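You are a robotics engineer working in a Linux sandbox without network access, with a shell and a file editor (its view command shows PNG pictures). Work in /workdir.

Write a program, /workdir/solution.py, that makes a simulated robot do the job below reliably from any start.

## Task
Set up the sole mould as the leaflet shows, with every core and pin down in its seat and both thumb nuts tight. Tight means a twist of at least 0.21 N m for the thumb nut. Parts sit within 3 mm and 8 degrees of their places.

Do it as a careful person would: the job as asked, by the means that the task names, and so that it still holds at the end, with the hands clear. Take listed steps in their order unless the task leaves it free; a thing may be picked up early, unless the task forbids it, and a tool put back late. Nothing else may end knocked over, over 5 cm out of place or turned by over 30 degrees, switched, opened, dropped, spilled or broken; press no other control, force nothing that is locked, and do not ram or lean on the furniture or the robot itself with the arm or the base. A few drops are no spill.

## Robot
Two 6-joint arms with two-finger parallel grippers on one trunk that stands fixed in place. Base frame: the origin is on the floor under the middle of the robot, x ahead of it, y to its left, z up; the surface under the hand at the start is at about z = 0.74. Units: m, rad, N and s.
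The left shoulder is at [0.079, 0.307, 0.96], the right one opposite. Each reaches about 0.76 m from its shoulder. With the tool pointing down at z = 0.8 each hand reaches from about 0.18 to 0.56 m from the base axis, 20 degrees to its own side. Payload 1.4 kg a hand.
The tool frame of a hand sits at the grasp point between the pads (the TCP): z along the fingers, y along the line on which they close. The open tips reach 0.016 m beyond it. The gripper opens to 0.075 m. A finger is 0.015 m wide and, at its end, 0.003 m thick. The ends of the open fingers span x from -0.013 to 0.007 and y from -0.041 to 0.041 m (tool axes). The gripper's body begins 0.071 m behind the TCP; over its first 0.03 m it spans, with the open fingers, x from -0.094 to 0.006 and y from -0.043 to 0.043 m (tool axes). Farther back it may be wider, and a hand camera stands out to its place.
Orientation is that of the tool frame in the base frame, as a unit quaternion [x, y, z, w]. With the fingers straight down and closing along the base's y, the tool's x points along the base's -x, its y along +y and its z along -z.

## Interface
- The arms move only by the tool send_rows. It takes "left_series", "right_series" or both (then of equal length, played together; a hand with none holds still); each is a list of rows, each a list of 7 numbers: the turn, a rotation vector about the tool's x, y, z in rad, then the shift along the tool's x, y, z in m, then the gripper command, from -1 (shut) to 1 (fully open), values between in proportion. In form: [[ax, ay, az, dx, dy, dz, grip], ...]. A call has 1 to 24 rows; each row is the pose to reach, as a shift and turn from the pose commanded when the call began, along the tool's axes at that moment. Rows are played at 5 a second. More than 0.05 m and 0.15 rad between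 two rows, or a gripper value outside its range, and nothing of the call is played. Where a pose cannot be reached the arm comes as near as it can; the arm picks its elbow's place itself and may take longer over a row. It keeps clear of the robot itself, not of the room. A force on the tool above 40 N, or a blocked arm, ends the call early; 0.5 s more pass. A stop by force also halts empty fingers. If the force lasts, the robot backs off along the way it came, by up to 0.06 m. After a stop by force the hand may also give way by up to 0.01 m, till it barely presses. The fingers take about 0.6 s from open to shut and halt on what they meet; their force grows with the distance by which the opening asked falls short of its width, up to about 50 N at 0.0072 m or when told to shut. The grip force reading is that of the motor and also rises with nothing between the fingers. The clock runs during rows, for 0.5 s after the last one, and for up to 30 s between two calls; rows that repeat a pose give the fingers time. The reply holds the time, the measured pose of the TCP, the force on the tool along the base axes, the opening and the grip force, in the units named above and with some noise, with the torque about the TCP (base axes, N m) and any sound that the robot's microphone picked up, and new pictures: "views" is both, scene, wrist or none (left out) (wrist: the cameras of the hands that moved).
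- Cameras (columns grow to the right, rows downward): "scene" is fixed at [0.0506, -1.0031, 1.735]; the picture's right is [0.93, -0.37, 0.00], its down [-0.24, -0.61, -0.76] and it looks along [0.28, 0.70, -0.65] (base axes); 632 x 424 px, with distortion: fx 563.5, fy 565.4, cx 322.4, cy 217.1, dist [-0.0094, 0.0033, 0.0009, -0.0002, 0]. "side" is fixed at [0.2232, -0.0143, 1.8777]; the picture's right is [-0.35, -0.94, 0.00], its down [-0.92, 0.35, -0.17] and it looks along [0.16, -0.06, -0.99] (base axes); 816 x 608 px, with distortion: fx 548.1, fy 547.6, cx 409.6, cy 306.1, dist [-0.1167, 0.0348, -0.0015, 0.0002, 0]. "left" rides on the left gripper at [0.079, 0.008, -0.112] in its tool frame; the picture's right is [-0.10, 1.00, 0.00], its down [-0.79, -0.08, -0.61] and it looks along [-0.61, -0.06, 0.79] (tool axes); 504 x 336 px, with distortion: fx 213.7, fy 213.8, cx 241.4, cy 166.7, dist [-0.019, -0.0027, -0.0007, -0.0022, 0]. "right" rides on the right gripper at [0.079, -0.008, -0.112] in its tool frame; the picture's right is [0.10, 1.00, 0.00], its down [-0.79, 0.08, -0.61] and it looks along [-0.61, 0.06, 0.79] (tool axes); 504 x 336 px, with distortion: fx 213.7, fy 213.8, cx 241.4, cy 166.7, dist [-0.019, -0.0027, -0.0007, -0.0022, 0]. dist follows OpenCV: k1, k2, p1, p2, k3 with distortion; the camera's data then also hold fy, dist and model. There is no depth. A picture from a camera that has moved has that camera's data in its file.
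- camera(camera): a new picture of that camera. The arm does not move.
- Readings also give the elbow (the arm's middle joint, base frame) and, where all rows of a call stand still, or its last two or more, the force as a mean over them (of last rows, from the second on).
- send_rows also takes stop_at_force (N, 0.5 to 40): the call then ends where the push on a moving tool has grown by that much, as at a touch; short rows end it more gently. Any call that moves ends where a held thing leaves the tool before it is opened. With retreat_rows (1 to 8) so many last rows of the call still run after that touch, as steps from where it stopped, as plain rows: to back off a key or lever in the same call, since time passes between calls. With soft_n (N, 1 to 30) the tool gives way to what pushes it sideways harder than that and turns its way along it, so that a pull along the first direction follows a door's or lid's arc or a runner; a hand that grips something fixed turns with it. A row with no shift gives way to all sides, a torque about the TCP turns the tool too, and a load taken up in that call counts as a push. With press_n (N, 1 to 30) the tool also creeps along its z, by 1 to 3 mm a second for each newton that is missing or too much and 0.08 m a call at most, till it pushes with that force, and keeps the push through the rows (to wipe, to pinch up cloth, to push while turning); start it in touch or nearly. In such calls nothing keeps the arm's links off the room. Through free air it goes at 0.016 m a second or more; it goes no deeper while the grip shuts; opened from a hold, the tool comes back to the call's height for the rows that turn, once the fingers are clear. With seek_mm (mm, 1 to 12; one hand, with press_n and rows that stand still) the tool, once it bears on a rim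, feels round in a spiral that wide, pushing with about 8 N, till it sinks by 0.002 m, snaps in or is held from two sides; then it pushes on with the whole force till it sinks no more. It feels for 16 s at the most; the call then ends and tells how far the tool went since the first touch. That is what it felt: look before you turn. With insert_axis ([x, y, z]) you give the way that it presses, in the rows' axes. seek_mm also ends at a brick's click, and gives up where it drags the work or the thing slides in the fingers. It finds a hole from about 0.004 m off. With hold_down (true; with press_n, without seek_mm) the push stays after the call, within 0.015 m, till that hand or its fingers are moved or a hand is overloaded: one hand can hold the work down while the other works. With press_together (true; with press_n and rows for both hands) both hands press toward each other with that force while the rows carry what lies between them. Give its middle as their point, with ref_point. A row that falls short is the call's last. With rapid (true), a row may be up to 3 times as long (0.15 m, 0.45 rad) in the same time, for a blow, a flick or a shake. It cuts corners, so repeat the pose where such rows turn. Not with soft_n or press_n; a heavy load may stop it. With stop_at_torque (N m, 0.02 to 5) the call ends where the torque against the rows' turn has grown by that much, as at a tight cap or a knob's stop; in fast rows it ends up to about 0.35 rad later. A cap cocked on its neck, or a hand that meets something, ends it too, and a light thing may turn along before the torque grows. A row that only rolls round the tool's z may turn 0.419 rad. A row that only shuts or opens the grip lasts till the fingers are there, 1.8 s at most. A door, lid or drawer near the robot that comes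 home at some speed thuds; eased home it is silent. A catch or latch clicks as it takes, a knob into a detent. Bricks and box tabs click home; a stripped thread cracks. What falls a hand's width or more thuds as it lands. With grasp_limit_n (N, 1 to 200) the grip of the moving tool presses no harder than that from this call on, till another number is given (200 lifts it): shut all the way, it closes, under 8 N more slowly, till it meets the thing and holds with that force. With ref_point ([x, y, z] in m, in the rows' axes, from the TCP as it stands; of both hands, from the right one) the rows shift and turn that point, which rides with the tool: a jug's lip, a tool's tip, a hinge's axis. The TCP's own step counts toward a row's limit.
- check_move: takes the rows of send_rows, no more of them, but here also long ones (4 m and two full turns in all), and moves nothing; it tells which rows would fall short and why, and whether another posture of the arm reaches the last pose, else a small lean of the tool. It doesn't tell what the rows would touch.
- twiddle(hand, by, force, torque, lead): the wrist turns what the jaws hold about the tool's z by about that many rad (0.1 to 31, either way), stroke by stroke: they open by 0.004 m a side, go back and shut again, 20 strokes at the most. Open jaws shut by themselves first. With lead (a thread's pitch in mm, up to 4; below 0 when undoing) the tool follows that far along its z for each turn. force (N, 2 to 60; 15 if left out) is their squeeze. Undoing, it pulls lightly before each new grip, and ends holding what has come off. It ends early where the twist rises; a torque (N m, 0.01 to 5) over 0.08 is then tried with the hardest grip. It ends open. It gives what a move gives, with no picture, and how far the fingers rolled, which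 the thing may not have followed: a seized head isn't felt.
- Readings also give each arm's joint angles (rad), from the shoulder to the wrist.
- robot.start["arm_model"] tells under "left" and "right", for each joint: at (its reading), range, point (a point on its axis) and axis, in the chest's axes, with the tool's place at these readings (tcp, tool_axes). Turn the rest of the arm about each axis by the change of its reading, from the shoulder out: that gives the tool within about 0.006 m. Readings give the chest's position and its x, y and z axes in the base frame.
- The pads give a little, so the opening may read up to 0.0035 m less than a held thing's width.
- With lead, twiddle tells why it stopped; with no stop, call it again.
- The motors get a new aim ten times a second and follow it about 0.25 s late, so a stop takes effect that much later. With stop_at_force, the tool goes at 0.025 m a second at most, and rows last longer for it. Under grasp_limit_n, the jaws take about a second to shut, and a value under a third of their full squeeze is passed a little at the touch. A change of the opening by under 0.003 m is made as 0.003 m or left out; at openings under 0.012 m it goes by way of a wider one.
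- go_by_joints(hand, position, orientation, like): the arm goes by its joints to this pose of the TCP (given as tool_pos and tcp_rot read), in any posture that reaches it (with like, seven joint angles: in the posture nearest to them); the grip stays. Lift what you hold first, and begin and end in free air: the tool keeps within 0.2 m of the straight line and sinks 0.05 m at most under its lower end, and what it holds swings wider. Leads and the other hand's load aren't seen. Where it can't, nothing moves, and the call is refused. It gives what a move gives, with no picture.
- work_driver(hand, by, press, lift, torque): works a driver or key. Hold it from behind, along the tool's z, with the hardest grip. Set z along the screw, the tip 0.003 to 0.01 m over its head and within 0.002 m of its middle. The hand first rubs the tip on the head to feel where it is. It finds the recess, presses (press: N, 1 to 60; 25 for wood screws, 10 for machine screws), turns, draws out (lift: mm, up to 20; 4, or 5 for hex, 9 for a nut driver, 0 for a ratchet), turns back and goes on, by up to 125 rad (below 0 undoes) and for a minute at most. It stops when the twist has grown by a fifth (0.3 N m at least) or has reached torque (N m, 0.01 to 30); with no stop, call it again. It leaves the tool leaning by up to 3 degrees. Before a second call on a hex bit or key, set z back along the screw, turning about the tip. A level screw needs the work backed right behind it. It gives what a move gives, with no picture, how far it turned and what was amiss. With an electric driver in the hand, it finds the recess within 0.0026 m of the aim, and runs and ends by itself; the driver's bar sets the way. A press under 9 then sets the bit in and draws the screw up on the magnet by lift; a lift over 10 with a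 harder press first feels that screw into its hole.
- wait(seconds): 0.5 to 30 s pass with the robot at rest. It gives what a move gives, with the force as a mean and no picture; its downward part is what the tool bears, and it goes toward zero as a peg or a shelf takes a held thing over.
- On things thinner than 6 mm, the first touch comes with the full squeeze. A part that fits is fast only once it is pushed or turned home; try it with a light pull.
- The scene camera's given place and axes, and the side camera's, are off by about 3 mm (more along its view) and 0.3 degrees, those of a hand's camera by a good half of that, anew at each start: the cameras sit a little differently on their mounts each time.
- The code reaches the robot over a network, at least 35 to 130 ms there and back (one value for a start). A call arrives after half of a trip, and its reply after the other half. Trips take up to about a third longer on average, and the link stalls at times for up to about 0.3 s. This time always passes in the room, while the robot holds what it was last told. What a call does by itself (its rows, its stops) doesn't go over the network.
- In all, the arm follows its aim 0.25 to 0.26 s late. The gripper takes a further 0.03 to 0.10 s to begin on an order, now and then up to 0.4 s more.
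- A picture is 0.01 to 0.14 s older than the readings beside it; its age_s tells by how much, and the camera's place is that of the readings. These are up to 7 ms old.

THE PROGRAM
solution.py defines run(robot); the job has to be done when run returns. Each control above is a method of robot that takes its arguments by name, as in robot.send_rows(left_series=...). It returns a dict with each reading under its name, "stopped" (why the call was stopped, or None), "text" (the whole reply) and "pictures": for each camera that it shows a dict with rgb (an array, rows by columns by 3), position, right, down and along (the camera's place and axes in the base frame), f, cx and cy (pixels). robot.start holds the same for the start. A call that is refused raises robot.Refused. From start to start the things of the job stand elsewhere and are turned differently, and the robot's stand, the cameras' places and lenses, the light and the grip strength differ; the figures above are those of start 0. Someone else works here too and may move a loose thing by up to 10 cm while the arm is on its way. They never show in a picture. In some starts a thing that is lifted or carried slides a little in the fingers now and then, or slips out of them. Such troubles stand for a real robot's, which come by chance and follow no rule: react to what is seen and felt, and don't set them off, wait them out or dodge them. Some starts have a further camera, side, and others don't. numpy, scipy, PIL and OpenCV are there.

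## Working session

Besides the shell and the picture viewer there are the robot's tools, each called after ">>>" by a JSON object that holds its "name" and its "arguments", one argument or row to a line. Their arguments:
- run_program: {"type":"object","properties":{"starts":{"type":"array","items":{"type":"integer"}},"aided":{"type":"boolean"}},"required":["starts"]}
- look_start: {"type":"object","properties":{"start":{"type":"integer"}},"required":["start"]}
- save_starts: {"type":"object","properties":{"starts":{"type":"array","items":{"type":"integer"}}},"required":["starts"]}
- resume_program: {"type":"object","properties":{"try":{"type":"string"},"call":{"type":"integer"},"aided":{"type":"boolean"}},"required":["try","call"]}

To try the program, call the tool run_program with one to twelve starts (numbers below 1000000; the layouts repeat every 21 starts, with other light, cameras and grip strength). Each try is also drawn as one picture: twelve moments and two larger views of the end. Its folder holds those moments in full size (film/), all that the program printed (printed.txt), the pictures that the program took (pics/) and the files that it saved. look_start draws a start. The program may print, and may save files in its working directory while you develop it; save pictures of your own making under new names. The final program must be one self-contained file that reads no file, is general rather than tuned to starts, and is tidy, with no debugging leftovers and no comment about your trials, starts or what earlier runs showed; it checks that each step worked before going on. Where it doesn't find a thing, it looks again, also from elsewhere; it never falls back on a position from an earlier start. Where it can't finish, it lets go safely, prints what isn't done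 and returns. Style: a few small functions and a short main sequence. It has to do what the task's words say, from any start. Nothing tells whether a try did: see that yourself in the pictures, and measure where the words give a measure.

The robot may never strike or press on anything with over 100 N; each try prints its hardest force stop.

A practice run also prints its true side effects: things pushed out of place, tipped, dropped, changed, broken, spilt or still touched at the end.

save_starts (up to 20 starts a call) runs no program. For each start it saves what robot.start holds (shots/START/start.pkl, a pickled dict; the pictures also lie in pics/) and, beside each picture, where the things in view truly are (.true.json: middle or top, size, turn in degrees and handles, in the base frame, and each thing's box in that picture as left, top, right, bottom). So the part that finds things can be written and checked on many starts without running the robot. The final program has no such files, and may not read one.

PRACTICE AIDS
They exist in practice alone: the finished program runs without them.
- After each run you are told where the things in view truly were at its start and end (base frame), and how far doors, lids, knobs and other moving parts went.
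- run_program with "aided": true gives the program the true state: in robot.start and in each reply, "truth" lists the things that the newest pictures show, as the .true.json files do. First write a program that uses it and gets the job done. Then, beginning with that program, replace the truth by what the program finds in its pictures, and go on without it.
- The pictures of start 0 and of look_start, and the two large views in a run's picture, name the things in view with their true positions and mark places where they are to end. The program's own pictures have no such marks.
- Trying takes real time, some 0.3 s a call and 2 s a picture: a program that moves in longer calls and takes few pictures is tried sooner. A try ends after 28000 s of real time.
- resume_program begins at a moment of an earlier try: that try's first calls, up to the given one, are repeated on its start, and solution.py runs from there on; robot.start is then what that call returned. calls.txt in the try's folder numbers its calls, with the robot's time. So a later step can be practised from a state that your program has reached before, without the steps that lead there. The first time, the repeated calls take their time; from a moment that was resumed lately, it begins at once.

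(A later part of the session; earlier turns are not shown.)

```bash
cd /workdir; cat src/vision.py
```

```text
# ---------------------------------------------------------------- pictures

CELL = 0.0025
GRID = np.stack(np.meshgrid(0.12 + np.arange(336) * CELL, -0.72 + np.arange(576) * CELL, indexing="ij"), -1)


class View:
    """A picture with its lens, the pose of its camera and the pixels that the hand blocks."""

    def __init__(self, picture):
        self.rgb = cv2.GaussianBlur(np.float32(picture["rgb"]), (0, 0), 0.6)
        self.f = np.array([picture["f"], picture.get("fy", picture["f"])])
        self.c = np.array([picture["cx"], picture["cy"]])
        self.dist = np.array(picture.get("dist", np.zeros(5)), float)
        axes = np.array([picture["right"], picture["down"], picture["along"]]).T
        self.T = pose(picture["position"], Rotation.from_matrix(axes).as_matrix())
        self.blocked = np.zeros(self.rgb.shape[:2], np.uint8)

    def project(self, points):
        local = apply(inv(self.T), points)
        xy = local[..., :2] / np.maximum(local[..., 2:], np.linalg.norm(local[..., :2], axis=-1, keepdims=True) / 2 + 1e-6)
        x, y = xy[..., 0], xy[..., 1]
        r2 = x * x + y * y
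        k1, k2, p1, p2, k3 = self.dist
        radial = 1 + r2 * (k1 + r2 * (k2 + r2 * k3))
        u = x * radial + 2 * p1 * x * y + p2 * (r2 + 2 * x * x)
        v = y * radial + p1 * (r2 + 2 * y * y) + 2 * p2 * x * y
        return np.stack([u, v], -1) * self.f + self.c

    def cover(self, layers, T):
        """The pixels that a part covers."""
        mask = np.zeros_like(self.blocked)
        for layer in layers:
            for z in np.linspace(layer.bottom, layer.top, 9 * (layer.top > layer.bottom)):
                polygons = [np.int32(self.project(apply(T, lifted(line, z))) * 8) for line in layer.outlines]
                cv2.fillPoly(mask, polygons, 1, shift=3)
        return mask

    def edges(self, layers, T):
        """The edges of a part that this view would show, in the base frame."""
        found = []
        for layer in layers:
            if layer.ink != UNSEEN:
                edges = moved(layer.contour(apply(inv(T), self.T[:3, 3])), T)
                others = [other for other in layers if other is not layer and other.walls and (layer.walls or other.top > layer.top)]
                found.append(self.outside(edges, self.cover(others, T)) if others else edges)
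        return np.vstack(found)

    def outside(self, edges, mask):
        return edges[lookup(mask, self.project(edges[:, :3]), 0) == 0]


def moved(edges, T):
    return np.hstack([apply(T, edges[:, :3]), edges[:, 3:6] @ T[:3, :3].T, edges[:, 6:9] @ T[:3, :3].T, edges[:, 9:]])


def lookup(image, pixels, outside=1):
    u, v = np.rint(pixels[..., 0]).astype(int), np.rint(pixels[..., 1]).astype(int)
    inside = (u >= 3) & (v >= 3) & (u < image.shape[1] - 3) & (v < image.shape[0] - 3)
    return np.where(inside, image[v * inside, u * inside], outside)


def grown(mask, pixels):
    return cv2.dilate(mask, cv2.getStructuringElement(cv2.MORPH_ELLIPSE, (2 * pixels + 1,) * 2))


def edge_pixels(view, edges):
    """Pixel, outward normal and length in pixels of each edge."""
    at = view.project(edges[:, :3])
    step = (view.project(edges[:, :3] + edges[:, 3:6] * 0.1) - at) * 10
    length = np.linalg.norm(step, axis=1) + 1e-9
    normal = step[:, ::-1] * [1, -1] / length[:, None]
    out = view.project(edges[:, :3] + edges[:, 6:9] * 1e-4) - at
    return at, normal * np.sign((normal * out).sum(1))[:, None], np.minimum(length, 4)


def find_edges(view, at, normal, ink, reach):
    """Offset along each normal to where the ink falls off most, and how clear that edge is."""
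    offsets = np.arange(-reach - 1.5, reach + 1.6, 0.5)
    line = np.float32(at[:, None] + normal[:, None] * offsets[:, None])
    colours = cv2.remap(view.rgb, line, None, cv2.INTER_CUBIC, borderMode=cv2.BORDER_REPLICATE)
    level = (colours * ink[:, None]).sum(2)
    fall = level[:, :-4] - level[:, 4:]
    clear = fall / (colours.mean(2)[:, 2:-2] + 25)
    peak = (fall[:, 1:-1] >= fall[:, :-2]) & (fall[:, 1:-1] > fall[:, 2:]) & (lookup(view.blocked, line[:, 3:-3]) == 0)
    offsets, clear = offsets[3:-3], np.where(peak, clear[:, 1:-1], 0)
    best = np.argmax(clear / (1 + (offsets / reach) ** 2), 1)
    rows = np.arange(len(at))
    a, b, c = (fall[rows, best + k] for k in range(3))
    shift = np.clip(0.25 * (a - c) / np.minimum(a - 2 * b + c, -1e-6), -0.25, 0.25)
    return offsets[best] + shift, np.clip((clear[rows, best] - 0.03) / 0.09, 0, 1)


@dataclass
class Fit:
    """How edges have to move to lie on a picture."""
    motion: np.ndarray      # shift and turn about the centre of the fit
    info: np.ndarray        # how firmly the picture tells that motion
    share: float = 0.0      # the part of the edges in view that matches
    length: float = 0.0     # pixels of edge in view


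def fit_edges(view, edges, centre, spread, reaches=(6, 4, 3, 2, 2), guess=None):
    """Moves the edges onto the picture. The columns of spread are the motions to be expected."""
    x = np.r_[np.zeros(spread.shape[1]) if guess is None else guess, 0]
    fit = Fit(np.zeros(6), np.zeros((6, 6)))
    for reach in reaches:
        now = moved(edges, twist(spread @ x[:-1], centre))
        now = now[lookup(view.blocked, view.project(now[:, :3])) == 0]
        if len(now) < 5:
            return Fit(np.zeros(6), np.zeros((6, 6)))
        at, normal, size = edge_pixels(view, now)
        offset, clear = find_edges(view, at, normal, now[:, 9:], reach)
        slope = ((view.project(now[:, :3] + np.eye(3)[:, None] * 1e-5) - at) * normal).sum(2).T * 1e5
        blur = np.full(len(at), 0.25)  # the last unknown: all edges seem to lie a little farther out or in
        J = np.c_[slope, np.cross(now[:, :3] - centre, slope), blur]
        A, dx = np.c_[J[:, :6] @ spread, blur], 0 * x
        for width in (reach, reach / 2, reach / 4):
            weight = size * clear / (1 + ((offset - A @ dx) / width) ** 2) ** 2
            dx = np.linalg.solve(A.T * weight @ A + np.eye(len(x)), A.T @ (weight * offset) - x)
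        x[:-1] += dx[:-1]
        match = (clear > 0.2) / (1 + (offset - A @ dx) ** 4 / 0.4)
        H = J.T * weight @ J
        info = H[:6, :6] - np.outer(H[6, :6], H[6, :6]) / (H[6, 6] + 1)
        fit = Fit(spread @ x[:-1], info, size @ match / size.sum(), size.sum())
    return fit


def search_edges(view, edges, centre, spread, tries=4000):
    """Like fit_edges, from farther off: many motions are scored and the best ones refined."""
    at, normal, _ = edge_pixels(view, edges)
    near = np.flatnonzero(np.all(np.abs(at - view.c) < view.c + 20, 1))
    if len(near) < 5:
        return Fit(np.zeros(6), np.zeros((6, 6)))
    near = near[::len(near) // 150 + 1]
    guesses = np.random.default_rng(0).uniform(-2, 2, (tries, spread.shape[1]))
    motions = guesses @ spread.T
    points = np.einsum("kij,nj->kni", Rotation.from_rotvec(motions[:, 3:]).as_matrix(), edges[near, :3] - centre)
    at = view.project(points + centre + motions[:, None, :3])
    soft = cv2.GaussianBlur(view.rgb, (0, 0), 1.5)
    inner, outer = (cv2.remap(soft, np.float32(at + k * normal[near]), None, cv2.INTER_LINEAR) for k in (-2, 2))
    fall = ((inner - outer) * edges[near, 9:]).sum(2) / ((inner + outer).mean(2) / 2 + 25)
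    score = (np.clip(fall, -0.05, 0.15) * (lookup(view.blocked, at) == 0)).sum(1)
    fits = [fit_edges(view, edges, centre, spread, guess=guesses[k]) for k in np.argsort(-score)[:8]]
    return max(fits, key=lambda fit: fit.share ** 2 * fit.length)


def ink_slopes(view, ink, z):
    """The picture laid flat at a height: for each cell the way that an ink falls off, as a complex number."""
    at = view.project(np.dstack([GRID, np.full(GRID.shape[:2], z)]))
    soft = cv2.GaussianBlur(cv2.remap(view.rgb, np.float32(at), None, cv2.INTER_LINEAR), (0, 0), 1.0)
    dx, dy = np.gradient(soft @ np.float32(ink))
    slope = -(dx + 1j * dy) / (soft.mean(2) + 25) * (grown(np.uint8(lookup(view.blocked, at)), 2) == 0)
    return np.complex64(slope / (np.abs(slope) + 0.04))


def likely_poses(view, layers, rest, allowed, count=5):
    """The poses, over the whole table, at which the outline of a part in this resting pose shows best."""
    edges = np.vstack([moved(layer.contour(apply(inv(rest), [0.01, 0.02, 9])), rest) for layer in layers])
    inks = {tuple(ink) for ink in edges[:, 9:]} - {UNSEEN}
    spectra = {ink: fft.fft2(ink_slopes(view, ink, np.median(edges[:, 2]))) for ink in inks}
    place, out = edges[:, 0] + 1j * edges[:, 1], (edges[:, 6] + 1j * edges[:, 7]) * np.linalg.norm(edges[:, 3:6], axis=1)
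    yaws = np.linspace(0, 2 * np.pi, 4 * int(np.abs(place).max() / CELL / 2 + 3), endpoint=False)
    scores = []
    for turn in np.exp(1j * yaws):
        cells = np.rint(place * turn / CELL)
        total = 0
        for ink, spectrum in spectra.items():
            pattern, own = np.zeros_like(spectrum), np.all(edges[:, 9:] == ink, 1)
            np.add.at(pattern, (cells[own].real.astype(int), cells[own].imag.astype(int)), out[own] * turn)
            total = total + spectrum * fft.fft2(pattern).conj()
        scores.append(fft.ifft2(total).real * allowed)
    scores, poses = np.array(scores), []
    for _ in range(count):
        k, i, j = np.unravel_index(np.argmax(scores), scores.shape)
        poses.append(flat(*GRID[i, j], 0, yaws[k]) @ rest)
        alike = np.cos(yaws - yaws[k]) > (0.8 if np.ptp(np.abs(place[:16])) > 1e-4 else -2)
        scores[alike, max(i - 5, 0):i + 6, max(j - 5, 0):j + 6] = 0
    return poses


def refine(view, layers, T, spread):
    """The pose near T at which a part matches the picture best, and the last fit."""
    for reaches in ((6, 4, 3), (3, 2, 2)):
        fit = fit_edges(view, view.edges(layers, T), T[:3, 3], spread, reaches)
        T = twist(fit.motion, T[:3, 3]) @ T
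    return T, fit


FINGER = np.array([[-45.5, 0, -45], [-17.7, 0, 0.4], [-4.45, 0, 15.1], [5.9, 0, 15.25], [6.95, 2.3, 14.75],
                   [7.1, 7.1, -12.55], [7.35, 21.95, -49], [7, 27, -64], [-60, 27, -75], [-70, 0, -75]]) / 1000


def finger_edges(opening):
    """The edges of the fingers that their own camera shows, in the tool frame."""
    rows = []
    for side in (1, -1):
        corners = (FINGER + [0, opening / 2, 0]) * [1, side, 1]
        outward = [[0, -side, 0]] * 3 + [UP] + [[0, side, 0]] * 2
        for a, b, out, count in zip(corners, corners[1:], outward, (12, 6, 3, 2, 10, 16)):
            rows += [np.r_[a + (b - a) * (k + 0.5) / count, (b - a) / count, out, DARK] for k in range(count)]
    return np.array(rows)


def hand_mask(view, tool, opening):
    """The pixels that a hand covers in its own camera."""
    mask = np.zeros_like(view.blocked)
    finger = FINGER + [0, opening / 2, 0]
    body = np.array([[0.007, opening / 2 + 0.027, -0.06], [0, 0.05, -0.073], [-0.06, 0.06, -0.075], [0, 0.05, -0.11]])
    pieces = finger[1:6], finger[[0, 1, 5, 6, 7, 8, 9]], np.vstack([body, body * [1, -1, 1]])
    for points, side in product(pieces, (1, -1)):
        pixels = view.project(apply(tool, points * [1, side, 1]))
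        cv2.fillConvexPoly(mask, cv2.convexHull(np.int32(np.rint(pixels))), 1)
    return grown(mask, 2)


def true_mount(view, given, opening):
    """Where a camera truly sits on its hand, from the fingers in its picture."""
    view.T = given
    view.blocked[int(0.69 * len(view.blocked)):] = 1
    spread = np.diag(np.repeat([0.002, 0.003], 3))
    fit = fit_edges(view, finger_edges(opening), given[:3, 3], spread, (14, 10, 6, 3, 2, 2))
    return inv(twist(fit.motion, given[:3, 3])) @ given if fit.share > 0.4 else given
```

```bash
cd /workdir; cat src/world.py src/arm.py
```

```text
# ---------------------------------------------------------------- what lies where

MATCH = 0.58
PLANAR = np.eye(6)[:, [0, 1, 5]]
SCATTER = np.diag(np.repeat([0.0006, 0.002], 3) ** 2)
ARM_DOUBT = np.r_[7, 10, 10, [30] * 3, [12] * 12, 7, 7, 2, 6, 6, [0.7] * 3, [2] * 3, [1] * 6, [0.6] * 3, [2] * 3] / 1000


@dataclass(eq=False)
class Thing:
    """A part or its seat, placed relative to a parent: the plate, the rack, an arm, or None for the table."""
    name: str
    kind: Kind
    parent: object = None
    local: np.ndarray = None
    hole: object = None         # its seat in the rack
    slots: np.ndarray = None    # its unknowns in the filter

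    @property
    def known(self):
        return self.local is not None and getattr(self.parent, "known", True)

    @property
    def T(self):
        return self.local if self.parent is None else self.parent.T @ self.local

    @property
    def place(self):
        return self.T[:3, 3]


def list_seats(plate, rack):
    """The seats on the plate, in the leaflet's order."""
    def seat(name, kind, x, y, sunk, racked=None):
        hole = racked and Thing(name, kind, rack, flat(*np.divide(racked, 1000), 0.006))
        return Thing(name, kind, plate, flat(x / 1000, y / 1000, PLATE_TOP - sunk), hole)

    def handed(kind, side):
        return kind if side > 0 else kind.mirrored()

    sides = (("left", -1), ("right", 1))
    return [
        *(seat(f"{name} heel core", HEEL, s * SOLE_X, -53.7, HEEL.depth) for name, s in sides),
        *(seat(f"{name} toe core", handed(TOE, s), s * SOLE_X, 53, TOE.depth) for name, s in sides),
        *(seat(f"{name} size stamp", STAMP, s * SOLE_X, -18.2, STAMP.depth, (20 * s, -62)) for name, s in sides),
        *(seat(f"{which} strap pin of the {name} sole", PIN, s * SOLE_X + 20 * k, 7.8, PIN.depth, (20 * k, 2 + 20 * s))
          for (name, s), (which, k) in product(sides, sides)),
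        seat("sprue bush", BUSH, 0, -24.1, BUSH.depth, (0, 64)),
        *(seat(f"{name} ring", handed(RING, s), s * SOLE_X, 0, 0) for name, s in sides),
        *(seat(f"{name} thumb nut", NUT, s * SOLE_X, STUD_Y, NUT.depth - STUD_TOP) for name, s in sides)]


class World:
    """The things, and one Kalman filter over their places on the table and the errors of both arms."""

    def __init__(self, robot):
        self.robot = robot
        self.plate, self.rack = Thing("plate", PLATE), Thing("pin rack", RACK)
        self.seats = list_seats(self.plate, self.rack)
        self.parts = [replace(seat.hole, hole=seat.hole) if seat.hole else Thing(seat.name, seat.kind) for seat in self.seats]
        self.things = [self.plate, self.rack, *self.parts]
        self.arms = [Arm(self, hand, np.arange(len(ARM_DOUBT)) + k * len(ARM_DOUBT)) for k, hand in enumerate(SIDE)]
        for k, thing in enumerate(self.things):
            thing.slots = 2 * len(ARM_DOUBT) + 3 * k + np.arange(3)
        self.P = np.diag(np.r_[ARM_DOUBT, ARM_DOUBT, np.zeros(3 * len(self.things))] ** 2)

    def blur(self, slots, keep, noise):
        self.P[slots] *= keep
        self.P[:, slots] *= keep
        self.P[np.ix_(slots, slots)] += noise

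    def put(self, thing, T, doubt=0.005):
        """Notes that a thing lies free, about there."""
        thing.parent, thing.local = None, T
        self.blur(thing.slots, 0, np.diag([doubt, doubt, 0 if thing.kind.round else doubt * 5]) ** 2)

    def known(self):
        return [thing for thing in self.things if thing.known]

    def edges(self, view, thing, covers):
        """The edges of a thing and of what stands in it, without those that other things may hide."""
        found = []
        for member in self.known():
            if thing in (member, member.parent):
                others = [mask for other, mask in covers.items() if other not in (member, member.parent)]
                found.append(view.outside(view.edges(member.kind.layers, member.T), sum(others, 0 * view.blocked)))
        return np.vstack(found)

    def covers(self, view):
        return {thing: grown(view.cover(thing.kind.layers, thing.T), 2) for thing in self.known()}

    def relation(self, arm, thing, scatter=1 / 16):
        """How the filter's unknowns move a thing as a hand sees it, and the spread of that motion."""
        tool, A = arm.model(arm.q, arm.play)
        H = np.zeros((6, len(self.P)))
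        H[:, arm.slots], H[:, thing.slots] = -lever(thing.place - tool[:3, 3]) @ A, PLANAR
        rest = H[:, arm.slots[-6:]]
        return H, H @ self.P @ H.T + rest @ SCATTER @ rest.T * scatter

    def correct(self, dx):
        for arm in self.arms:
            arm.errors += dx[arm.slots]
        for thing in self.known():
            if thing.parent is None:
                thing.local = twist(PLANAR @ dx[thing.slots], thing.place) @ thing.local

    def learn(self, arm, thing, fit):
        """Takes in where a hand's camera has shown a thing."""
        info, dx = fit.info / 4, np.zeros(len(self.P))
        in_tool = inv(arm.T) @ twist(fit.motion, thing.place) @ thing.T
        surprise = fit.motion @ np.linalg.solve(np.eye(6) + info @ self.relation(arm, thing)[1], info) @ fit.motion
        if surprise > 30 and thing is self.plate:
            self.blur(arm.slots[-6:], 1, SCATTER * 9)
        elif surprise > 30:
            self.put(thing, thing.T)
        note("learn", thing=thing.name, surprise=surprise, share=fit.share, length=fit.length, motion=fit.motion)  # dev
        for _ in range(2):
            H, S = self.relation(arm, thing)
            gain = self.P @ H.T @ np.linalg.solve(np.eye(6) + info @ S, info)
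            step = gain @ (difference(arm.T @ in_tool, thing.T) + H @ dx) - dx
            self.correct(step)
            dx += step
        drop = gain @ H @ self.P
        self.P -= (drop + drop.T) / 2

    def sight(self, arm, view, thing, covers):
        """Looks for a thing where it should be, and learns from it. Tells whether it is there."""
        edges, S = self.edges(view, thing, covers), self.relation(arm, thing)[1]
        at, _, size = edge_pixels(view, edges)
        enough = np.clip(0.45 * size.sum(), 40, 200)
        if size @ (lookup(view.blocked, at) == 0) < enough:
            return False
        fit = fit_edges(view, edges, thing.place, 2 * np.linalg.cholesky(S))
        if fit.share < MATCH or S[3, 3] > 0.01 ** 2:
            wider = np.linalg.cholesky(self.relation(arm, thing, 16)[1])
            fit = max(fit, search_edges(view, edges, thing.place, wider), key=lambda f: f.share ** 2 * f.length)
        if fit.share < MATCH or fit.length < 0.8 * enough:
            note("miss", thing=thing.name, share=fit.share, length=fit.length)  # dev
            return False
        self.learn(arm, thing, fit)
        view.T = arm.T @ arm.mount
        return True

    def look(self, arm):
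        """Takes a picture with a hand and learns from it. Gives the view and the things that it confirms."""
        view = arm.picture()
        covers = self.covers(view)
        near = [thing for thing in self.known() if thing.parent is None and covers[thing].any()
                and np.linalg.norm(thing.place - view.T[:3, 3]) < 0.5]
        seen = [thing for thing in near if self.sight(arm, view, thing, covers)]
        note("look", hand=arm.hand, tool=arm.T, cam=view.T, opening=arm.opening, seen=[t.name for t in seen], held=arm.held and arm.held.name,  # dev
             things={t.name: t.T for t in self.known()}, q=arm.q, aim=arm.aim)  # dev
        return view, seen

    def heights(self, without=()):
        """How high the things stand over each cell of the table, with a margin round them."""
        top = np.full(GRID.shape[:2], TABLE, np.float32)
        for thing in set(self.known()) - set(without):
            for layer in thing.kind.layers:
                rims = [apply(thing.T, lifted(line, layer.top)) for line in layer.outlines]
                cells = [np.int32((rim[:, :2] - GRID[0, 0]) / CELL * 8)[:, ::-1] for rim in rims]
                top = np.maximum(top, cv2.fillPoly(0 * top, cells, float(rims[0][:, 2].max()), shift=3))
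        return grown(top, 1)

    def detect(self, view, thing, tilt, within):
        """Searches a whole picture for a thing that lies on the table. Gives the poses that match it."""
        members = [part for part in self.parts if part.parent is thing]
        heights, eye = self.heights([thing, *members]), view.T[:3, 3]
        layers = thing.kind.layers + [layer.shifted(part.local[:3, 3]) for part in members for layer in part.kind.layers]
        allowed = (heights < TABLE + 0.001) & (np.hypot(np.linalg.norm(GRID - eye[:2], axis=2), eye[2] - TABLE) < within)
        spread = np.diag([0.005, 0.005, 0.002 + tilt / 5, tilt, tilt, 0.15])
        found = matches(view, layers, likely_poses(view, layers, flat(z=TABLE), allowed), spread)
        note("detect", thing=thing.name, T=found[0][1], score=found[0][0])  # dev
        return [flat(*eye + (T[:3, 3] - eye) * (TABLE - eye[2]) / (T[2, 3] - eye[2]), yaw_of(T))
                for score, T in found if score > thing.kind.match and height_at(heights, T[:3, 3]) < TABLE + 0.001]


def height_at(heights, points):
    return lookup(heights, ((points[..., :2] - GRID[0, 0]) / CELL)[..., ::-1], TABLE)


def matches(view, layers, poses, spread):
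    """The poses, refined and scored, the best first. A part that is much out of sight scores less."""
    scored = []
    for T, fit in (refine(view, layers, T, spread) for T in poses):
        whole = edge_pixels(view, view.edges(layers, T))[2].sum()
        scored.append((fit.share * min(1.0, fit.length / whole / 0.6), T))
    return sorted(scored, key=lambda match: -match[0])


def may_be_twin(view, kind, T):
    """Tells whether the toe core at a pose could be that of the other foot."""
    poses, spread = [T @ flat(yaw=k * np.pi / 2) for k in range(4)], np.diag([0.003, 0.003, 0.002, 0.005, 0.005, 0.15])
    return matches(view, kind.mirrored().layers, poses, spread)[0][0] > matches(view, kind.layers, [T], spread)[0][0] - 0.08


# ---------------------------------------------------------------- moving an arm

STIFFNESS = np.array([80, 80, 80, 10, 10, 10.0])
BAND = np.array([8.5, 14, 19, 21, 18, 14]) / 1000     # how far friction makes a joint trail its aim
BAND_PER_REACH = np.array([0, 0.04, 0, 0, 0, 0])
SAG = np.array([0, -4.5, -4, -1, 0, 0]) / 1000
BACKLASH = np.array([2, 0.5, 0.5, 1, 1.5, 1]) / 1000
KICK = np.array([2.15, 1.8, 2.0, 1.8, 1.65, 1.95])     # a short kick of so many bands just stirs a joint
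KICK_GAIN = np.array([0.3, 0.5, 0.5, 0.25, 0.27, 0.33])
KICK_SCATTER = np.array([2.5, 5, 7, 3, 2, 1.5]) / 1000
WIDEST = 0.075


class Arm:
    """An arm: its readings, the model of their errors, and its moves."""

    def __init__(self, world, hand, slots):
        self.world, self.robot, self.hand, self.slots = world, world.robot, hand, slots
        self.base = LINKS[0] * [1, SIDE[hand], 1]
        self.errors = np.r_[np.zeros(22), -10, np.zeros(6), -3, -1.5, -0.7, -1.3, -2.5, -1.3, np.zeros(6)] / 1000
        self.held, self.jaws, self.squeeze, self.play = None, WIDEST, 200, np.zeros(6)
        start = self.robot.start
        self.q = self.aim = joints_from_reading(hand, start["arm_model"][hand]["at"])
        self.opening = start[hand + "_grip_width"]
        view = View(start["pictures"][hand])
        self.given_mount = inv(forward(hand, self.q)) @ view.T
        self.mount = true_mount(view, self.given_mount, self.opening)

    def model(self, q, play=0):
        """The true pose of the tool at these readings, and how it depends on the errors: those of the joints,
        the stand and the tool, the play in the gears, and a rest that holds only near the present posture."""
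        x = self.errors
        by_joint = np.hstack([np.eye(6), np.diag(np.sin(q)), np.diag(np.cos(q))])
        q = q + by_joint @ x[:18] + play * x[29:35]
        T = forward(self.hand, q)
        J = jacobian(self.hand, q, T[:3, 3])
        A = np.hstack([J @ by_joint, lever(T[:3, 3] - self.base)[:, :5], np.kron(np.eye(2), T[:3, :3]), J * play, np.eye(6)])
        return twist(np.r_[x[18:23], 0], self.base) @ twist(x[35:], T[:3, 3]) @ T @ pose(x[23:26], rot(x[26:29])), A

    @property
    def T(self):
        return self.model(self.q, self.play)[0]

    @property
    def place(self):
        return self.T[:3, 3]

    def solve(self, T):
        """The readings at which the tool truly has this pose."""
        q = inverse(self.hand, T)
        for _ in range(3):
            q = inverse(self.hand, forward(self.hand, q) @ inv(self.model(q)[0]) @ T)
        return q

    def solve_near(self, T):
        """Like solve, but draws the pose toward the arm's base until it is within reach."""
        inward = (self.base - T[:3, 3]) * [1, 1, 0]
        for share in np.arange(0, 0.3, 0.004):
            q = self.solve(pose(inward * share) @ T)
            if q[2] > Q_MIN[2] + 0.08:
                break
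        return np.clip(q, Q_MIN, Q_MAX)

    def band(self, q):
        return BAND + BAND_PER_REACH * np.linalg.norm(forward(self.hand, q)[:2, 3] - self.base[:2])

    def take_reading(self, q):
        keep = np.exp(-np.linalg.norm(q - self.q) / 0.7)
        self.errors[35:] *= keep
        self.world.blur(self.slots[35:], keep, SCATTER * (1 - keep ** 2))
        self.q, self.play = q, np.clip((self.aim - self.rest(q)) / self.band(q), -1, 1)

    def take_reply(self, reply):
        self.take_reading(read_joints(self.hand, reply))
        self.opening = reply[self.hand + "_grip_width"]
        slack = jacobian(self.hand, self.q, self.place) * BACKLASH / 2
        self.world.blur(self.slots[35:], 1, slack @ slack.T)
        note("state", hand=self.hand, q=self.q, aim=self.aim, tool=self.T, rest=self.rest(self.q), held=self.held and self.held.name, opening=self.opening)  # dev

    def picture(self):
        view = View(self.robot.camera(camera=self.hand)["pictures"][self.hand])
        self.take_reading(inverse(self.hand, view.T @ inv(self.given_mount)))
        view.T = self.T @ self.mount
        view.blocked = hand_mask(view, self.T, self.opening)
        return view

    def rest(self, q, push=0.0):
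        """The aim at which the joints just bear the load at q, and push the tool down with some force."""
        tool = forward(self.hand, q)
        torque = -jacobian(self.hand, q, tool[:3, 3])[2] * push
        if self.held:
            torque += jacobian(self.hand, q, (tool @ self.held.local)[:3, 3])[2] * self.held.kind.mass * 9.81
        return q + SAG + torque / STIFFNESS

    def anchor(self):
        """Aims at where the arm stands, so that the commanded pose is known again."""
        self.aim = np.clip(self.q, Q_MIN, Q_MAX)
        T = forward(self.hand, self.aim)
        self.take_reply(self.robot.go_by_joints(hand=self.hand, position=T[:3, 3].tolist(),
                                                orientation=Rotation.from_matrix(T[:3, :3]).as_quat().tolist()))

    def send(self, aims):
        """Plays joint aims, one a row."""
        aims = np.clip(aims, Q_MIN, Q_MAX)
        note("send", hand=self.hand, aims=aims, q=self.q)  # dev
        for first in range(0, len(aims), 24):
            back = inv(forward(self.hand, self.aim))
            steps = [back @ forward(self.hand, q) for q in aims[first:first + 24]]
            rows = [[*rotvec(D[:3, :3]).tolist(), *D[:3, 3].tolist(), min(2 * float(self.jaws) / WIDEST - 1, 1)] for D in steps]
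            reply = self.robot.send_rows(**{self.hand + "_series": rows}, rapid=True, grasp_limit_n=self.squeeze)
            self.aim = aims[first:first + 24][-1]
            self.take_reply(reply)
            if reply["stopped"] or "out of reach" in reply["text"]:
                self.anchor()
                raise Trouble(f"the {self.hand} arm stopped: {reply['stopped'] or 'out of reach'}")

    def follow(self, path, push=0.0):
        """Goes through joint angles, with the aim ahead by what friction and load take."""
        aims, way, last = [], np.zeros(6), self.q
        for q in path:
            way, last = np.clip(way + (q - last) / 0.005, -1, 1), q
            aims.append(self.rest(q, push) + way * self.band(q))
        self.send(aims + aims[-1:])

    def swing(self, goal):
        """Goes by the joints, without dipping under the lower end of the way."""
        ends = [forward(self.hand, q)[:3, 3] for q in (self.q, goal)]
        rows = max(np.abs(goal - self.q).max() / 0.16, np.linalg.norm(ends[1] - ends[0]) / 0.028)
        path = [self.q + (goal - self.q) * share for share in eased(rows)]
        for q in path:
            place = forward(self.hand, q)[:3, 3]
            q[1] += max(0, min(ends[0][2], ends[1][2]) - place[2]) / min(jacobian(self.hand, q, place)[2, 1], -0.2)
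        self.follow(path)

    def glide(self, T, step=0.012, push=0.0):
        """Takes the tool to a pose along a straight line."""
        start = self.T
        motion = difference(T, start)
        rows = max(np.linalg.norm(motion[:3]) / step, np.linalg.norm(motion[3:]) / 0.15)
        self.follow([self.solve_near(twist(motion * share, start[:3, 3]) @ start) for share in eased(rows)], push)

    def nudge(self, dq, extra):
        """Moves joints by less than their friction band, with a short kick."""
        rest, band = self.rest(self.q), np.sign(dq) * self.band(self.q)
        self.send([rest - 0.8 * band, rest + KICK * band + dq / KICK_GAIN + extra, rest - 0.8 * band, rest + dq / 2])

    def wiggle(self, T, push):
        """Presses toward a pose, with the joints rocking so that they don't stick."""
        q = self.solve(T)
        aim = self.rest(q, push) + np.clip((q - self.q) / 0.005, -1, 1) * self.band(q)
        rock = [BAND * [1, 0, 1, 1, 1, 1] * np.cos(k * np.pi / 2 + np.array([0, 0, 1.5, 1.5, 0, 1])) for k in range(8)]
        self.send([*(aim + np.array(rock)), aim])

    def set_jaws(self, opening, squeeze=200):
        self.jaws, self.squeeze = opening, squeeze
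        self.send([self.rest(self.q)] * 4)


def eased(rows):
    """Shares of a way that starts and ends gently."""
    count = int(rows) + 3
    return 0.5 - 0.5 * np.cos(np.pi * np.arange(1, count + 1) / count)
```

```bash
cd /workdir; cat src/plan.py
```

```text
# ---------------------------------------------------------------- choosing grips and viewpoints

PAD = np.array([0.0005, 0, 0.008])
LEANS = np.arange(1, 50, 3) * DEG
CARRY = TABLE + 0.1
HOVER = 0.005


@dataclass
class Carry:
    """A way to move a part: the arm, its grip, the pose of the tool on the part, and the seat that the part ends in."""
    arm: Arm
    grip: tuple
    hold: np.ndarray
    goal: Thing
    cost: float


def hold_pose(kind, grip, lean):
    """The pose of the tool on a part."""
    R = tool_turn(grip[2], lean)
    return pose([*(grip[:2] - (R @ PAD)[:2]), kind.tips - (FINGER[1:5] @ R[2]).min()], R)


@lru_cache
def hand_points(opening):
    """Points on the fingers, the gripper's body and the camera, in the tool frame."""
    finger = np.vstack([np.linspace(a, b, 8) for a, b in zip(FINGER, np.roll(FINGER, -1, 0))]) + [0, opening / 2, 0]
    body = list(product(np.linspace(-0.094, 0.006, 8), np.linspace(0, 0.05, 5), [-0.068]))
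    camera = list(product([0.06, 0.08, 0.103], np.linspace(0, 0.032, 5), [-0.092, -0.11, -0.135]))
    half = np.vstack([finger, body, camera])
    return np.vstack([half, half * [1, -1, 1]])


def is_clear(tool, heights, opening):
    points = apply(tool, hand_points(opening))
    return np.all(points[:, 2] > height_at(heights, points) + 0.001)


def strain(arm, tool, heights, opening, lift=0.0):
    """How awkward it is to reach a tool pose and to lift from there; infinite where the hand would touch something."""
    if leeway(inverse(arm.hand, pose((arm.base - tool[:3, 3]) * 0.04) @ tool)) < -0.02 or not is_clear(tool, heights, opening):
        return np.inf
    room = leeway(arm.solve(pose(UP * lift) @ tool) - [0, 0, 0.09, 0, 0, 0])
    return 0.05 / room ** 2 if room > 0.1 else np.inf


def open_width(grip):
    return min(grip[3] + 0.018, WIDEST)


def best_carry(world, start, goal, heights):
    """The least awkward way to take a part from a pose to a seat with one grip, or None."""
    kind, found = goal.kind, []
    for arm, lean in product(world.arms, LEANS):
        holds = [hold_pose(kind, grip, lean) for grip in kind.grips]
        taking = [strain(arm, start @ hold, heights, open_width(grip)) for grip, hold in zip(kind.grips, holds)]
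        if min(taking) == np.inf:
            continue
        setting = [strain(arm, goal.T @ hold, heights, grip[3] + 0.01, min(kind.depth, 0.02) + HOVER) for grip, hold in zip(kind.grips, holds)]
        for i, k in product(range(len(holds)), repeat=2):
            if i == k or kind.round:
                cost = taking[i] / 2 + setting[k] + ((lean + 0.2) / 0.6) ** 2 + (3 if kind is STAMP else 0.05) * (i != k)
                found.append((cost, arm, kind.grips[i], holds[i], kind.grips[k][2] - kind.grips[i][2]))
    cost, arm, grip, hold, turn = min(found, key=lambda way: way[0], default=[np.inf] * 5)
    return Carry(arm, grip, hold, replace(goal, local=goal.local @ flat(yaw=turn)), cost) if cost < np.inf else None


def clear_spot(world, heights):
    """A free place on the table in front of the plate, where both arms reach."""
    room = cv2.distanceTransform(np.uint8(heights < TABLE + 0.001), cv2.DIST_L2, 5) * CELL
    wish = [world.plate.place[0] - 0.225, 0]
    cost = np.linalg.norm(GRID - wish, axis=2) - 3 * np.minimum(room, 0.085)
    return GRID[np.unravel_index(np.argmin(cost), cost.shape)]


def stops(world, part, heights):
    """Seats where a part may be left, to be taken up with another grip."""
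    spot = flat(*clear_spot(world, heights), TABLE, yaw_of(world.plate.T))
    yaws = np.array([0] if part.kind.round else [0, 30, -30, 60, -60]) * DEG
    return [part.hole] if part.hole else [Thing(part.name, part.kind, None, spot @ flat(yaw=yaw)) for yaw in yaws]


def plan_carry(world, part, seat):
    """The next carry that brings a part toward its seat, or None."""
    heights = world.heights([part])
    direct = best_carry(world, part.T, seat, heights)
    if direct and direct.cost < 4:
        return direct
    ways = [(direct.cost if direct else np.inf, direct)]
    for stop in stops(world, part, heights):
        first, second = best_carry(world, part.T, stop, heights), best_carry(world, stop.T, seat, heights)
        if first and second:
            ways.append((0.3 * first.cost + second.cost + 1, first))
    return min(ways, key=lambda way: way[0])[1]


def viewpoints(arm, point, distance):
    """Joint angles from which a hand's camera sees a point, the steepest views first."""
    found, aim = [], arm.mount[:3, :3] @ [0, -0.15, 1]
    for heading, lean in product(np.arange(-150, 151, 15) * DEG, np.arange(-35, 30, 7) * DEG):
        R = tool_turn(heading, lean)
        tool = pose(point - R @ (aim * distance + arm.mount[:3, 3]), R)
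        tool[2, 3] = max(tool[2, 3], CARRY)
        q = inverse(arm.hand, tool)
        if leeway(q) > 0.12 and tool[0, 3] > 0.28 and tool[1, 3] * SIDE[arm.hand] > -0.15:
            found.append(((R @ aim)[2] + 0.05 * abs(q[5]), q))
    return [q for _, q in sorted(found, key=lambda view: view[0])]
```

```bash
cd /workdir; cat src/job.py
```

```text
# ---------------------------------------------------------------- finding things

def rise(arm, height=CARRY):
    if arm.place[2] < height - 0.015:
        arm.glide(pose(UP * (height - arm.place[2])) @ arm.T)


def park(arm):
    home = inverse(arm.hand, pose([0.3, 0.42 * SIDE[arm.hand], TABLE + 0.19], tool_turn(0, 0)))
    if np.abs(arm.q - home).max() > 0.1:
        rise(arm)
        arm.swing(home)


def travel(world, arm, q):
    """Takes an arm to a posture above the things, with the other arm out of its way."""
    for other in world.arms:
        if other is not arm:
            park(other)
    rise(arm)
    arm.swing(q)


def hover_over(world, arm, tool, height=CARRY):
    travel(world, arm, arm.solve_near(pose(UP * (height - tool[2, 3])) @ tool))


def recognise(world, arm, view, things):
    """Searches a hand's picture for the things whose place isn't known."""
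    for thing in things:
        if thing.local is None:
            A = arm.model(arm.q)[1][3:5]
            tilt = np.sqrt(np.max(A @ world.P[np.ix_(arm.slots, arm.slots)] @ A.T))
            for T in world.detect(view, thing, tilt, 0.45):
                world.put(thing, T, 0.01)
                if not (thing.kind.twin and may_be_twin(view, thing.kind, T)) and world.sight(arm, view, thing, world.covers(view)):
                    break
                thing.local = None


def survey(world, arm, point, things, choice=0):
    views = viewpoints(arm, np.r_[point[:2], TABLE], 0.3)
    if views:
        travel(world, arm, views[choice * 7 % len(views)])
        recognise(world, arm, world.look(arm)[0], things)


def nearer_arm(world, place):
    return min(world.arms, key=lambda arm: np.linalg.norm(arm.base[:2] - place[:2]))


def heading_to(arm, place):
    return np.arctan2(*(place - arm.base)[1::-1])


def locate(world, thing):
    """Finds a thing anew: where a fixed camera suggests, else by looking over the whole table."""
    thing.parent = thing.local = None
    for choice in range(2):
        for name in set(world.robot.start["pictures"]) - set(SIDE):
            view = View(world.robot.camera(camera=name)["pictures"][name])
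            for T in world.detect(view, thing, 0.005, np.inf)[:1]:
                survey(world, nearer_arm(world, T[:3, 3]), T[:3, 3], [thing], choice)
            if thing.known:
                return
        for point in np.array(list(product([0.62, 0.4], [0.28, 0, -0.36]))):
            survey(world, nearer_arm(world, point), point, [thing], choice)
            if thing.known:
                return
    raise Trouble("it is nowhere to be seen")


def calibrate(world, arm):
    """Looks at the plate from several sides, to learn the errors of an arm."""
    side, count = SIDE[arm.hand], 0
    for x, y, z, heading, lean in [(-10, 3, 15, -20, 0), (-6, 3, 10, 75, -15), (-2, 2, 9, -20, 35), (-8, 5, 10, -120, -10)]:
        place = world.plate.place + np.array([x, y * side, z]) / 100 + UP * PLATE_TOP
        travel(world, arm, arm.solve_near(pose(place, tool_turn(heading * side * DEG, lean * DEG))))
        count += world.plate in world.look(arm)[1]
    if count < 2:
        raise Trouble(f"the {arm.hand} hand doesn't see the plate")


# ---------------------------------------------------------------- taking and setting down

def best_step(J, error):
    """The joint steps that leave the least error, given how unsure a step of each joint is."""
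    options = []
    for chosen in map(np.array, product((0, 1), repeat=6)):
        A = J * chosen
        dq = np.linalg.solve(A.T @ A + np.eye(6) / 0.1 ** 2, A.T @ error)
        options.append((np.sum((error - A @ dq) ** 2) + np.sum((A * KICK_SCATTER) ** 2) / 2 + 9e9 * (not chosen.any()), dq))
    return min(options, key=lambda option: option[0])[1]


def trim(arm, measure, weights, tries=12):
    """Nudges an arm until the weighted error that measure gives is within one. Tells whether it got there."""
    extra = np.zeros((2, 6))
    for _ in range(tries):
        point, error = measure()
        note("trim", error=error, weighted=weights @ error)  # dev
        if np.abs(weights @ error).max() < 1:
            return True
        dq = best_step(weights @ jacobian(arm.hand, arm.q, point), weights @ error)
        before, way = arm.q, (np.int32(dq > 0), np.arange(6))
        if np.abs(dq).max() > 0.03:
            dq *= min(1, 0.15 / np.abs(dq).max())
            arm.follow([before + dq * share for share in eased(0)])
        else:
            arm.nudge(dq, extra[way] * (dq != 0))
            note("nudge", dq=dq, got=arm.q - before, extra=extra[way] * (dq != 0), hand=arm.hand, q=before, held=arm.held and arm.held.name)  # dev
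            extra[way] += np.clip((dq - (arm.q - before)) / KICK_GAIN / 2, -0.01, 0.01) * (dq != 0)
    return False


def confirm(world, arm, part):
    """Makes sure with a hand's camera that a part still lies where it did."""
    carrier = part.parent or part
    view, seen = world.look(arm)
    if carrier not in seen:
        carrier.local = None
        recognise(world, arm, view, [carrier])
        raise Trouble("it is not where it was")


def take(world, part, carry):
    arm = carry.arm
    arm.jaws, tool = open_width(carry.grip), part.T @ carry.hold
    hover_over(world, arm, tool)
    for height in (0.028, 0):
        confirm(world, arm, part)
        arm.glide(pose(UP * height) @ part.T @ carry.hold)

    def measure():
        confirm(world, arm, part)
        return arm.place, difference(part.T @ carry.hold, arm.T)

    axes = np.array([np.cross(tool[:3, 1], UP), tool[:3, 1], UP])
    trim(arm, measure, np.kron(np.eye(2), axes) / np.array([[0.0025, 0.0025, 0.002, 0.025, 0.03, 0.04]]).T, 8)
    arm.set_jaws(0)
    if abs(arm.opening - carry.grip[3]) > 0.005:
        arm.set_jaws(open_width(carry.grip))
        raise Trouble("the jaws didn't close on it")
    world.look(arm)
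    local = inv(arm.T) @ part.T
    local[1, 3] -= apply(local, [*carry.grip[:2], part.kind.tips + 0.005])[1]
    if part.parent is world.rack:
        world.put(world.rack, world.rack.T, 0.003)
    part.parent, part.local, arm.held = arm, local, part
    note("took", thing=part.name, local=local)  # dev
    arm.glide(pose(UP * 0.025) @ arm.T, 0.004)
    check_hold(world, arm)
    rise(arm, CARRY + 0.01)


def check_hold(world, arm):
    """Looks at what a hand holds and at the things round it."""
    part = arm.held
    view, _ = world.look(arm)
    if arm.opening < 0.004:
        raise Trouble("it slipped out of the fingers")
    R = arm.T[:3, :3]
    spread = lever(part.place - arm.place) @ np.kron(np.eye(2), R) @ np.diag([0.001, 0.0005, 0.001, 0.01, 0.02, 0.01])
    T, fit = refine(view, part.kind.layers, part.T, spread)
    note("inhand", thing=part.name, T=T, share=fit.share, length=fit.length, d=difference(inv(arm.T) @ T, part.local))  # dev
    if fit.share > 0.5 and not part.kind.round:
        part.local = inv(arm.T) @ T


def bring(world, arm, goal):
    """Carries the held part to above its goal, keeping it on this side of the plate's far edge."""
    part, plate = arm.held, world.plate.T
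    beyond = apply(inv(plate) @ part.T, lifted(part.kind.layers[0].outlines[0], 0))[:, 1].max() - 0.125
    if beyond > 0:
        arm.glide(pose(-plate[:3, 1] * beyond) @ arm.T, 0.02)
    hover_over(world, arm, goal.T @ inv(part.local), CARRY + 0.01)
    check_hold(world, arm)


def let_go(arm):
    arm.held = None
    arm.set_jaws(arm.opening + 0.012)


def lay_down(world, arm, goal):
    """Sets the held part on the table."""
    part = arm.held
    arm.glide(pose(UP * 0.012) @ goal.T @ inv(part.local))
    arm.glide(pose(UP * -0.003) @ goal.T @ inv(part.local), 0.004)
    T = part.T
    world.put(part, flat(*T[:2, 3], TABLE, yaw_of(T)))
    let_go(arm)
    rise(arm)


# ---------------------------------------------------------------- seating a part

def lead_error(part, seat, height=0.0):
    """The leading point of a held part, and how it has to move to stand so high over its seat."""
    lead = pose(part.kind.lead)
    now = part.T @ lead
    return now[:3, 3], difference(pose(UP * height) @ seat.T @ lead, now)


def enter(world, arm, seat):
    """Lines the held part up over its seat and lowers it by the shoulder alone, so that no other joint can jump."""
    part, depth = arm.held, seat.kind.depth
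    arc = jacobian(arm.hand, arm.solve(seat.T @ inv(part.local)), apply(seat.T, part.kind.lead + UP * depth))[:3, 1]
    shear = np.eye(6)
    shear[:2, 2] = -arc[:2] / arc[2]

    def measure():
        check_hold(world, arm)
        point, error = lead_error(part, seat, depth)
        return point, error + np.r_[arc / arc[2] * HOVER, 0, 0, 0]

    arm.glide(pose(arc / arc[2] * HOVER + UP * depth) @ seat.T @ inv(part.local))
    yaw = 0.1 if part.kind.round else 0.008 if depth > 0.02 else 0.02
    trim(arm, measure, shear / np.array([[0.0006, 0.0006, 0.0035, 0.025, 0.025, yaw]]).T)
    fall = lead_error(part, seat, depth - 0.007)[1][2]
    arm.follow([arm.q + np.eye(6)[1] * fall / arc[2] * share for share in eased(2)], 0.5)


def insert(world, arm, seat):
    """Puts the held part down in its seat and lets go."""
    part = arm.held
    for _ in range(4):
        enter(world, arm, seat)
        note("lowered", thing=part.name, error=lead_error(part, seat)[1])  # dev
        world.look(arm)  # dev
        for push in (2, 5, 8):
            arm.wiggle(pose(UP * lead_error(part, seat)[1][2]) @ arm.T, push)
            world.look(arm)
            error = lead_error(part, seat)[1]
            note("pushed", thing=part.name, error=error)  # dev
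            if -error[2] < 0.0018 and np.linalg.norm(error[:2]) < 0.003:
                part.parent, part.local = seat.parent, seat.local
                let_go(arm)
                return
            if -error[2] > seat.kind.depth - 0.002:
                break
        arm.glide(pose(UP * (seat.kind.depth + 0.012 + error[2])) @ arm.T, 0.006)
    raise Trouble("it doesn't go into its seat")


def drag(world, part):
    """Draws a part that no grip reaches nearer, with the shut fingers laid over its far edge."""
    arm = nearer_arm(world, part.place)
    heading, heights = heading_to(arm, part.place), world.heights([part])
    away = rot(UP * heading)[:, 0]
    pull = away * min(0.635 - (part.place - arm.base) @ away, -0.03)

    def tool(R, height=0.0):
        tip = FINGER[3:5].mean(0) * [1, np.sign(-R[2, 1]), 1]
        return pose(part.place + away * 0.016 + UP * (part.kind.layers[0].top + height) - R @ tip, R)

    turns = [tool_turn(heading, 63 * DEG) @ rot(UP * roll) for roll in (np.pi / 2, -np.pi / 2)]
    turns = [R for R in turns if all(is_clear(pose(pull * k) @ tool(R, 0.002), heights, 0) for k in (0, 0.5, 1))]
    if not turns:
        raise Trouble("no grip reaches it")
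    arm.jaws = 0
    hover_over(world, arm, tool(turns[0]))
    for height, push in ((0.025, 0), (0.01, 0), (-0.002, 1.5)):
        world.look(arm)
        arm.glide(tool(turns[0], height), 0.008, push)
    world.look(arm)  # dev
    arm.glide(pose(pull) @ tool(turns[0], -0.002), 0.008, 1.5)
    world.put(part, pose(pull) @ part.T, 0.01)
    world.look(arm)  # dev
    survey(world, arm, part.place, [part])
    confirm(world, arm, part)


def fit_part(world, part, seat):
    """Takes a part one step toward its seat."""
    if not (part.parent or part).known:
        locate(world, part.parent or part)
    carry = plan_carry(world, part, seat)
    if carry is None:
        return drag(world, part)
    note("plan", thing=part.name, hand=carry.arm.hand, grip=carry.grip, hold=carry.hold, cost=carry.cost, final=carry.goal.parent is world.plate)  # dev
    take(world, part, carry)
    bring(world, carry.arm, carry.goal)
    if carry.goal.parent is None:
        return lay_down(world, carry.arm, carry.goal)
    insert(world, carry.arm, carry.goal)
    world.look(carry.arm)  # dev
    rise(carry.arm)
    world.look(carry.arm)


# ---------------------------------------------------------------- turning the nuts

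SWEEP = 98 * DEG
TIGHT = 0.45


def tighten(world, nut):
    """Spins a nut down its stud, stroke by stroke with a light grip, and then twists it tight."""
    arm = nearer_arm(world, nut.place)
    outward = heading_to(arm, nut.place)

    def tool(turn):
        seat = flat(*nut.place[:2], TABLE + PLATE_TOP + RING_TOP + 0.002)
        return seat @ hold_pose(NUT, (0, 0, outward + turn), 12 * DEG)

    def stroke(start, end, push=0.0):
        arm.follow([arm.solve_near(tool(start + (end - start) * share)) for share in eased(abs(end - start) / 0.26)], push)

    def measure():
        world.look(arm)
        return arm.place, difference(tool(SWEEP), arm.T)

    arm.jaws = 0.046
    hover_over(world, arm, tool(SWEEP))
    world.look(arm)
    arm.glide(tool(SWEEP))
    for _ in range(20):
        trim(arm, measure, np.diag(1 / np.array([0.0025, 0.0025, 0.0025, 0.04, 0.04, 0.3])), 4)
        arm.set_jaws(0, 10)
        stroke(SWEEP, -SWEEP, 1)
        torque = (arm.aim - arm.q - BAND)[5] * STIFFNESS[5]
        note("stroke", torque=torque, error=difference(tool(-SWEEP), arm.T), opening=arm.opening)  # dev
        world.look(arm)  # dev
        arm.set_jaws(0.046)
        stroke(-SWEEP, SWEEP)
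        if torque > 0.12:
            break
    trim(arm, measure, np.diag(1 / np.array([0.0025, 0.0025, 0.0025, 0.04, 0.04, 0.3])), 4)
    arm.set_jaws(0)
    for _ in range(20):
        before = arm.q[5]
        arm.send([arm.rest(arm.q) + np.eye(6)[5] * (BAND + TIGHT / STIFFNESS)] * 3)
        note("twist", turned=arm.q[5] - before, lag=arm.aim - arm.q)  # dev
        if arm.q[5] - before < 0.004:
            break
    arm.set_jaws(0.046)
    world.look(arm)  # dev
    rise(arm)
    world.look(arm)  # dev


def fill(world, seat):
    loose = [part for part in world.parts if part.kind is seat.kind and part.parent is not world.plate]
    part = min(loose, key=lambda part: part.place[0] if part.known else np.inf)
    for _ in range(5):
        try:
            if part.parent is not world.plate:
                fit_part(world, part, seat)
            if part.parent is world.plate:
                if part.kind is NUT:
                    tighten(world, part)
                return
        except Trouble as trouble:
            note("trouble", thing=part.name, text=str(trouble))  # dev
            for arm in world.arms:
                if arm.held:
                    let_go(arm)
                    part.parent = part.local = None


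def run(robot):
    robot = logged(robot)  # dev
    world = World(robot)
    for arm in world.arms:
        arm.anchor()
    locate(world, world.plate)
    for arm in world.arms[::-1]:
        calibrate(world, arm)
        survey(world, arm, [0.55, 0.33 * SIDE[arm.hand]], world.things)
    for seat in world.seats:
        fill(world, seat)
    for arm in world.arms:
        park(arm)
```

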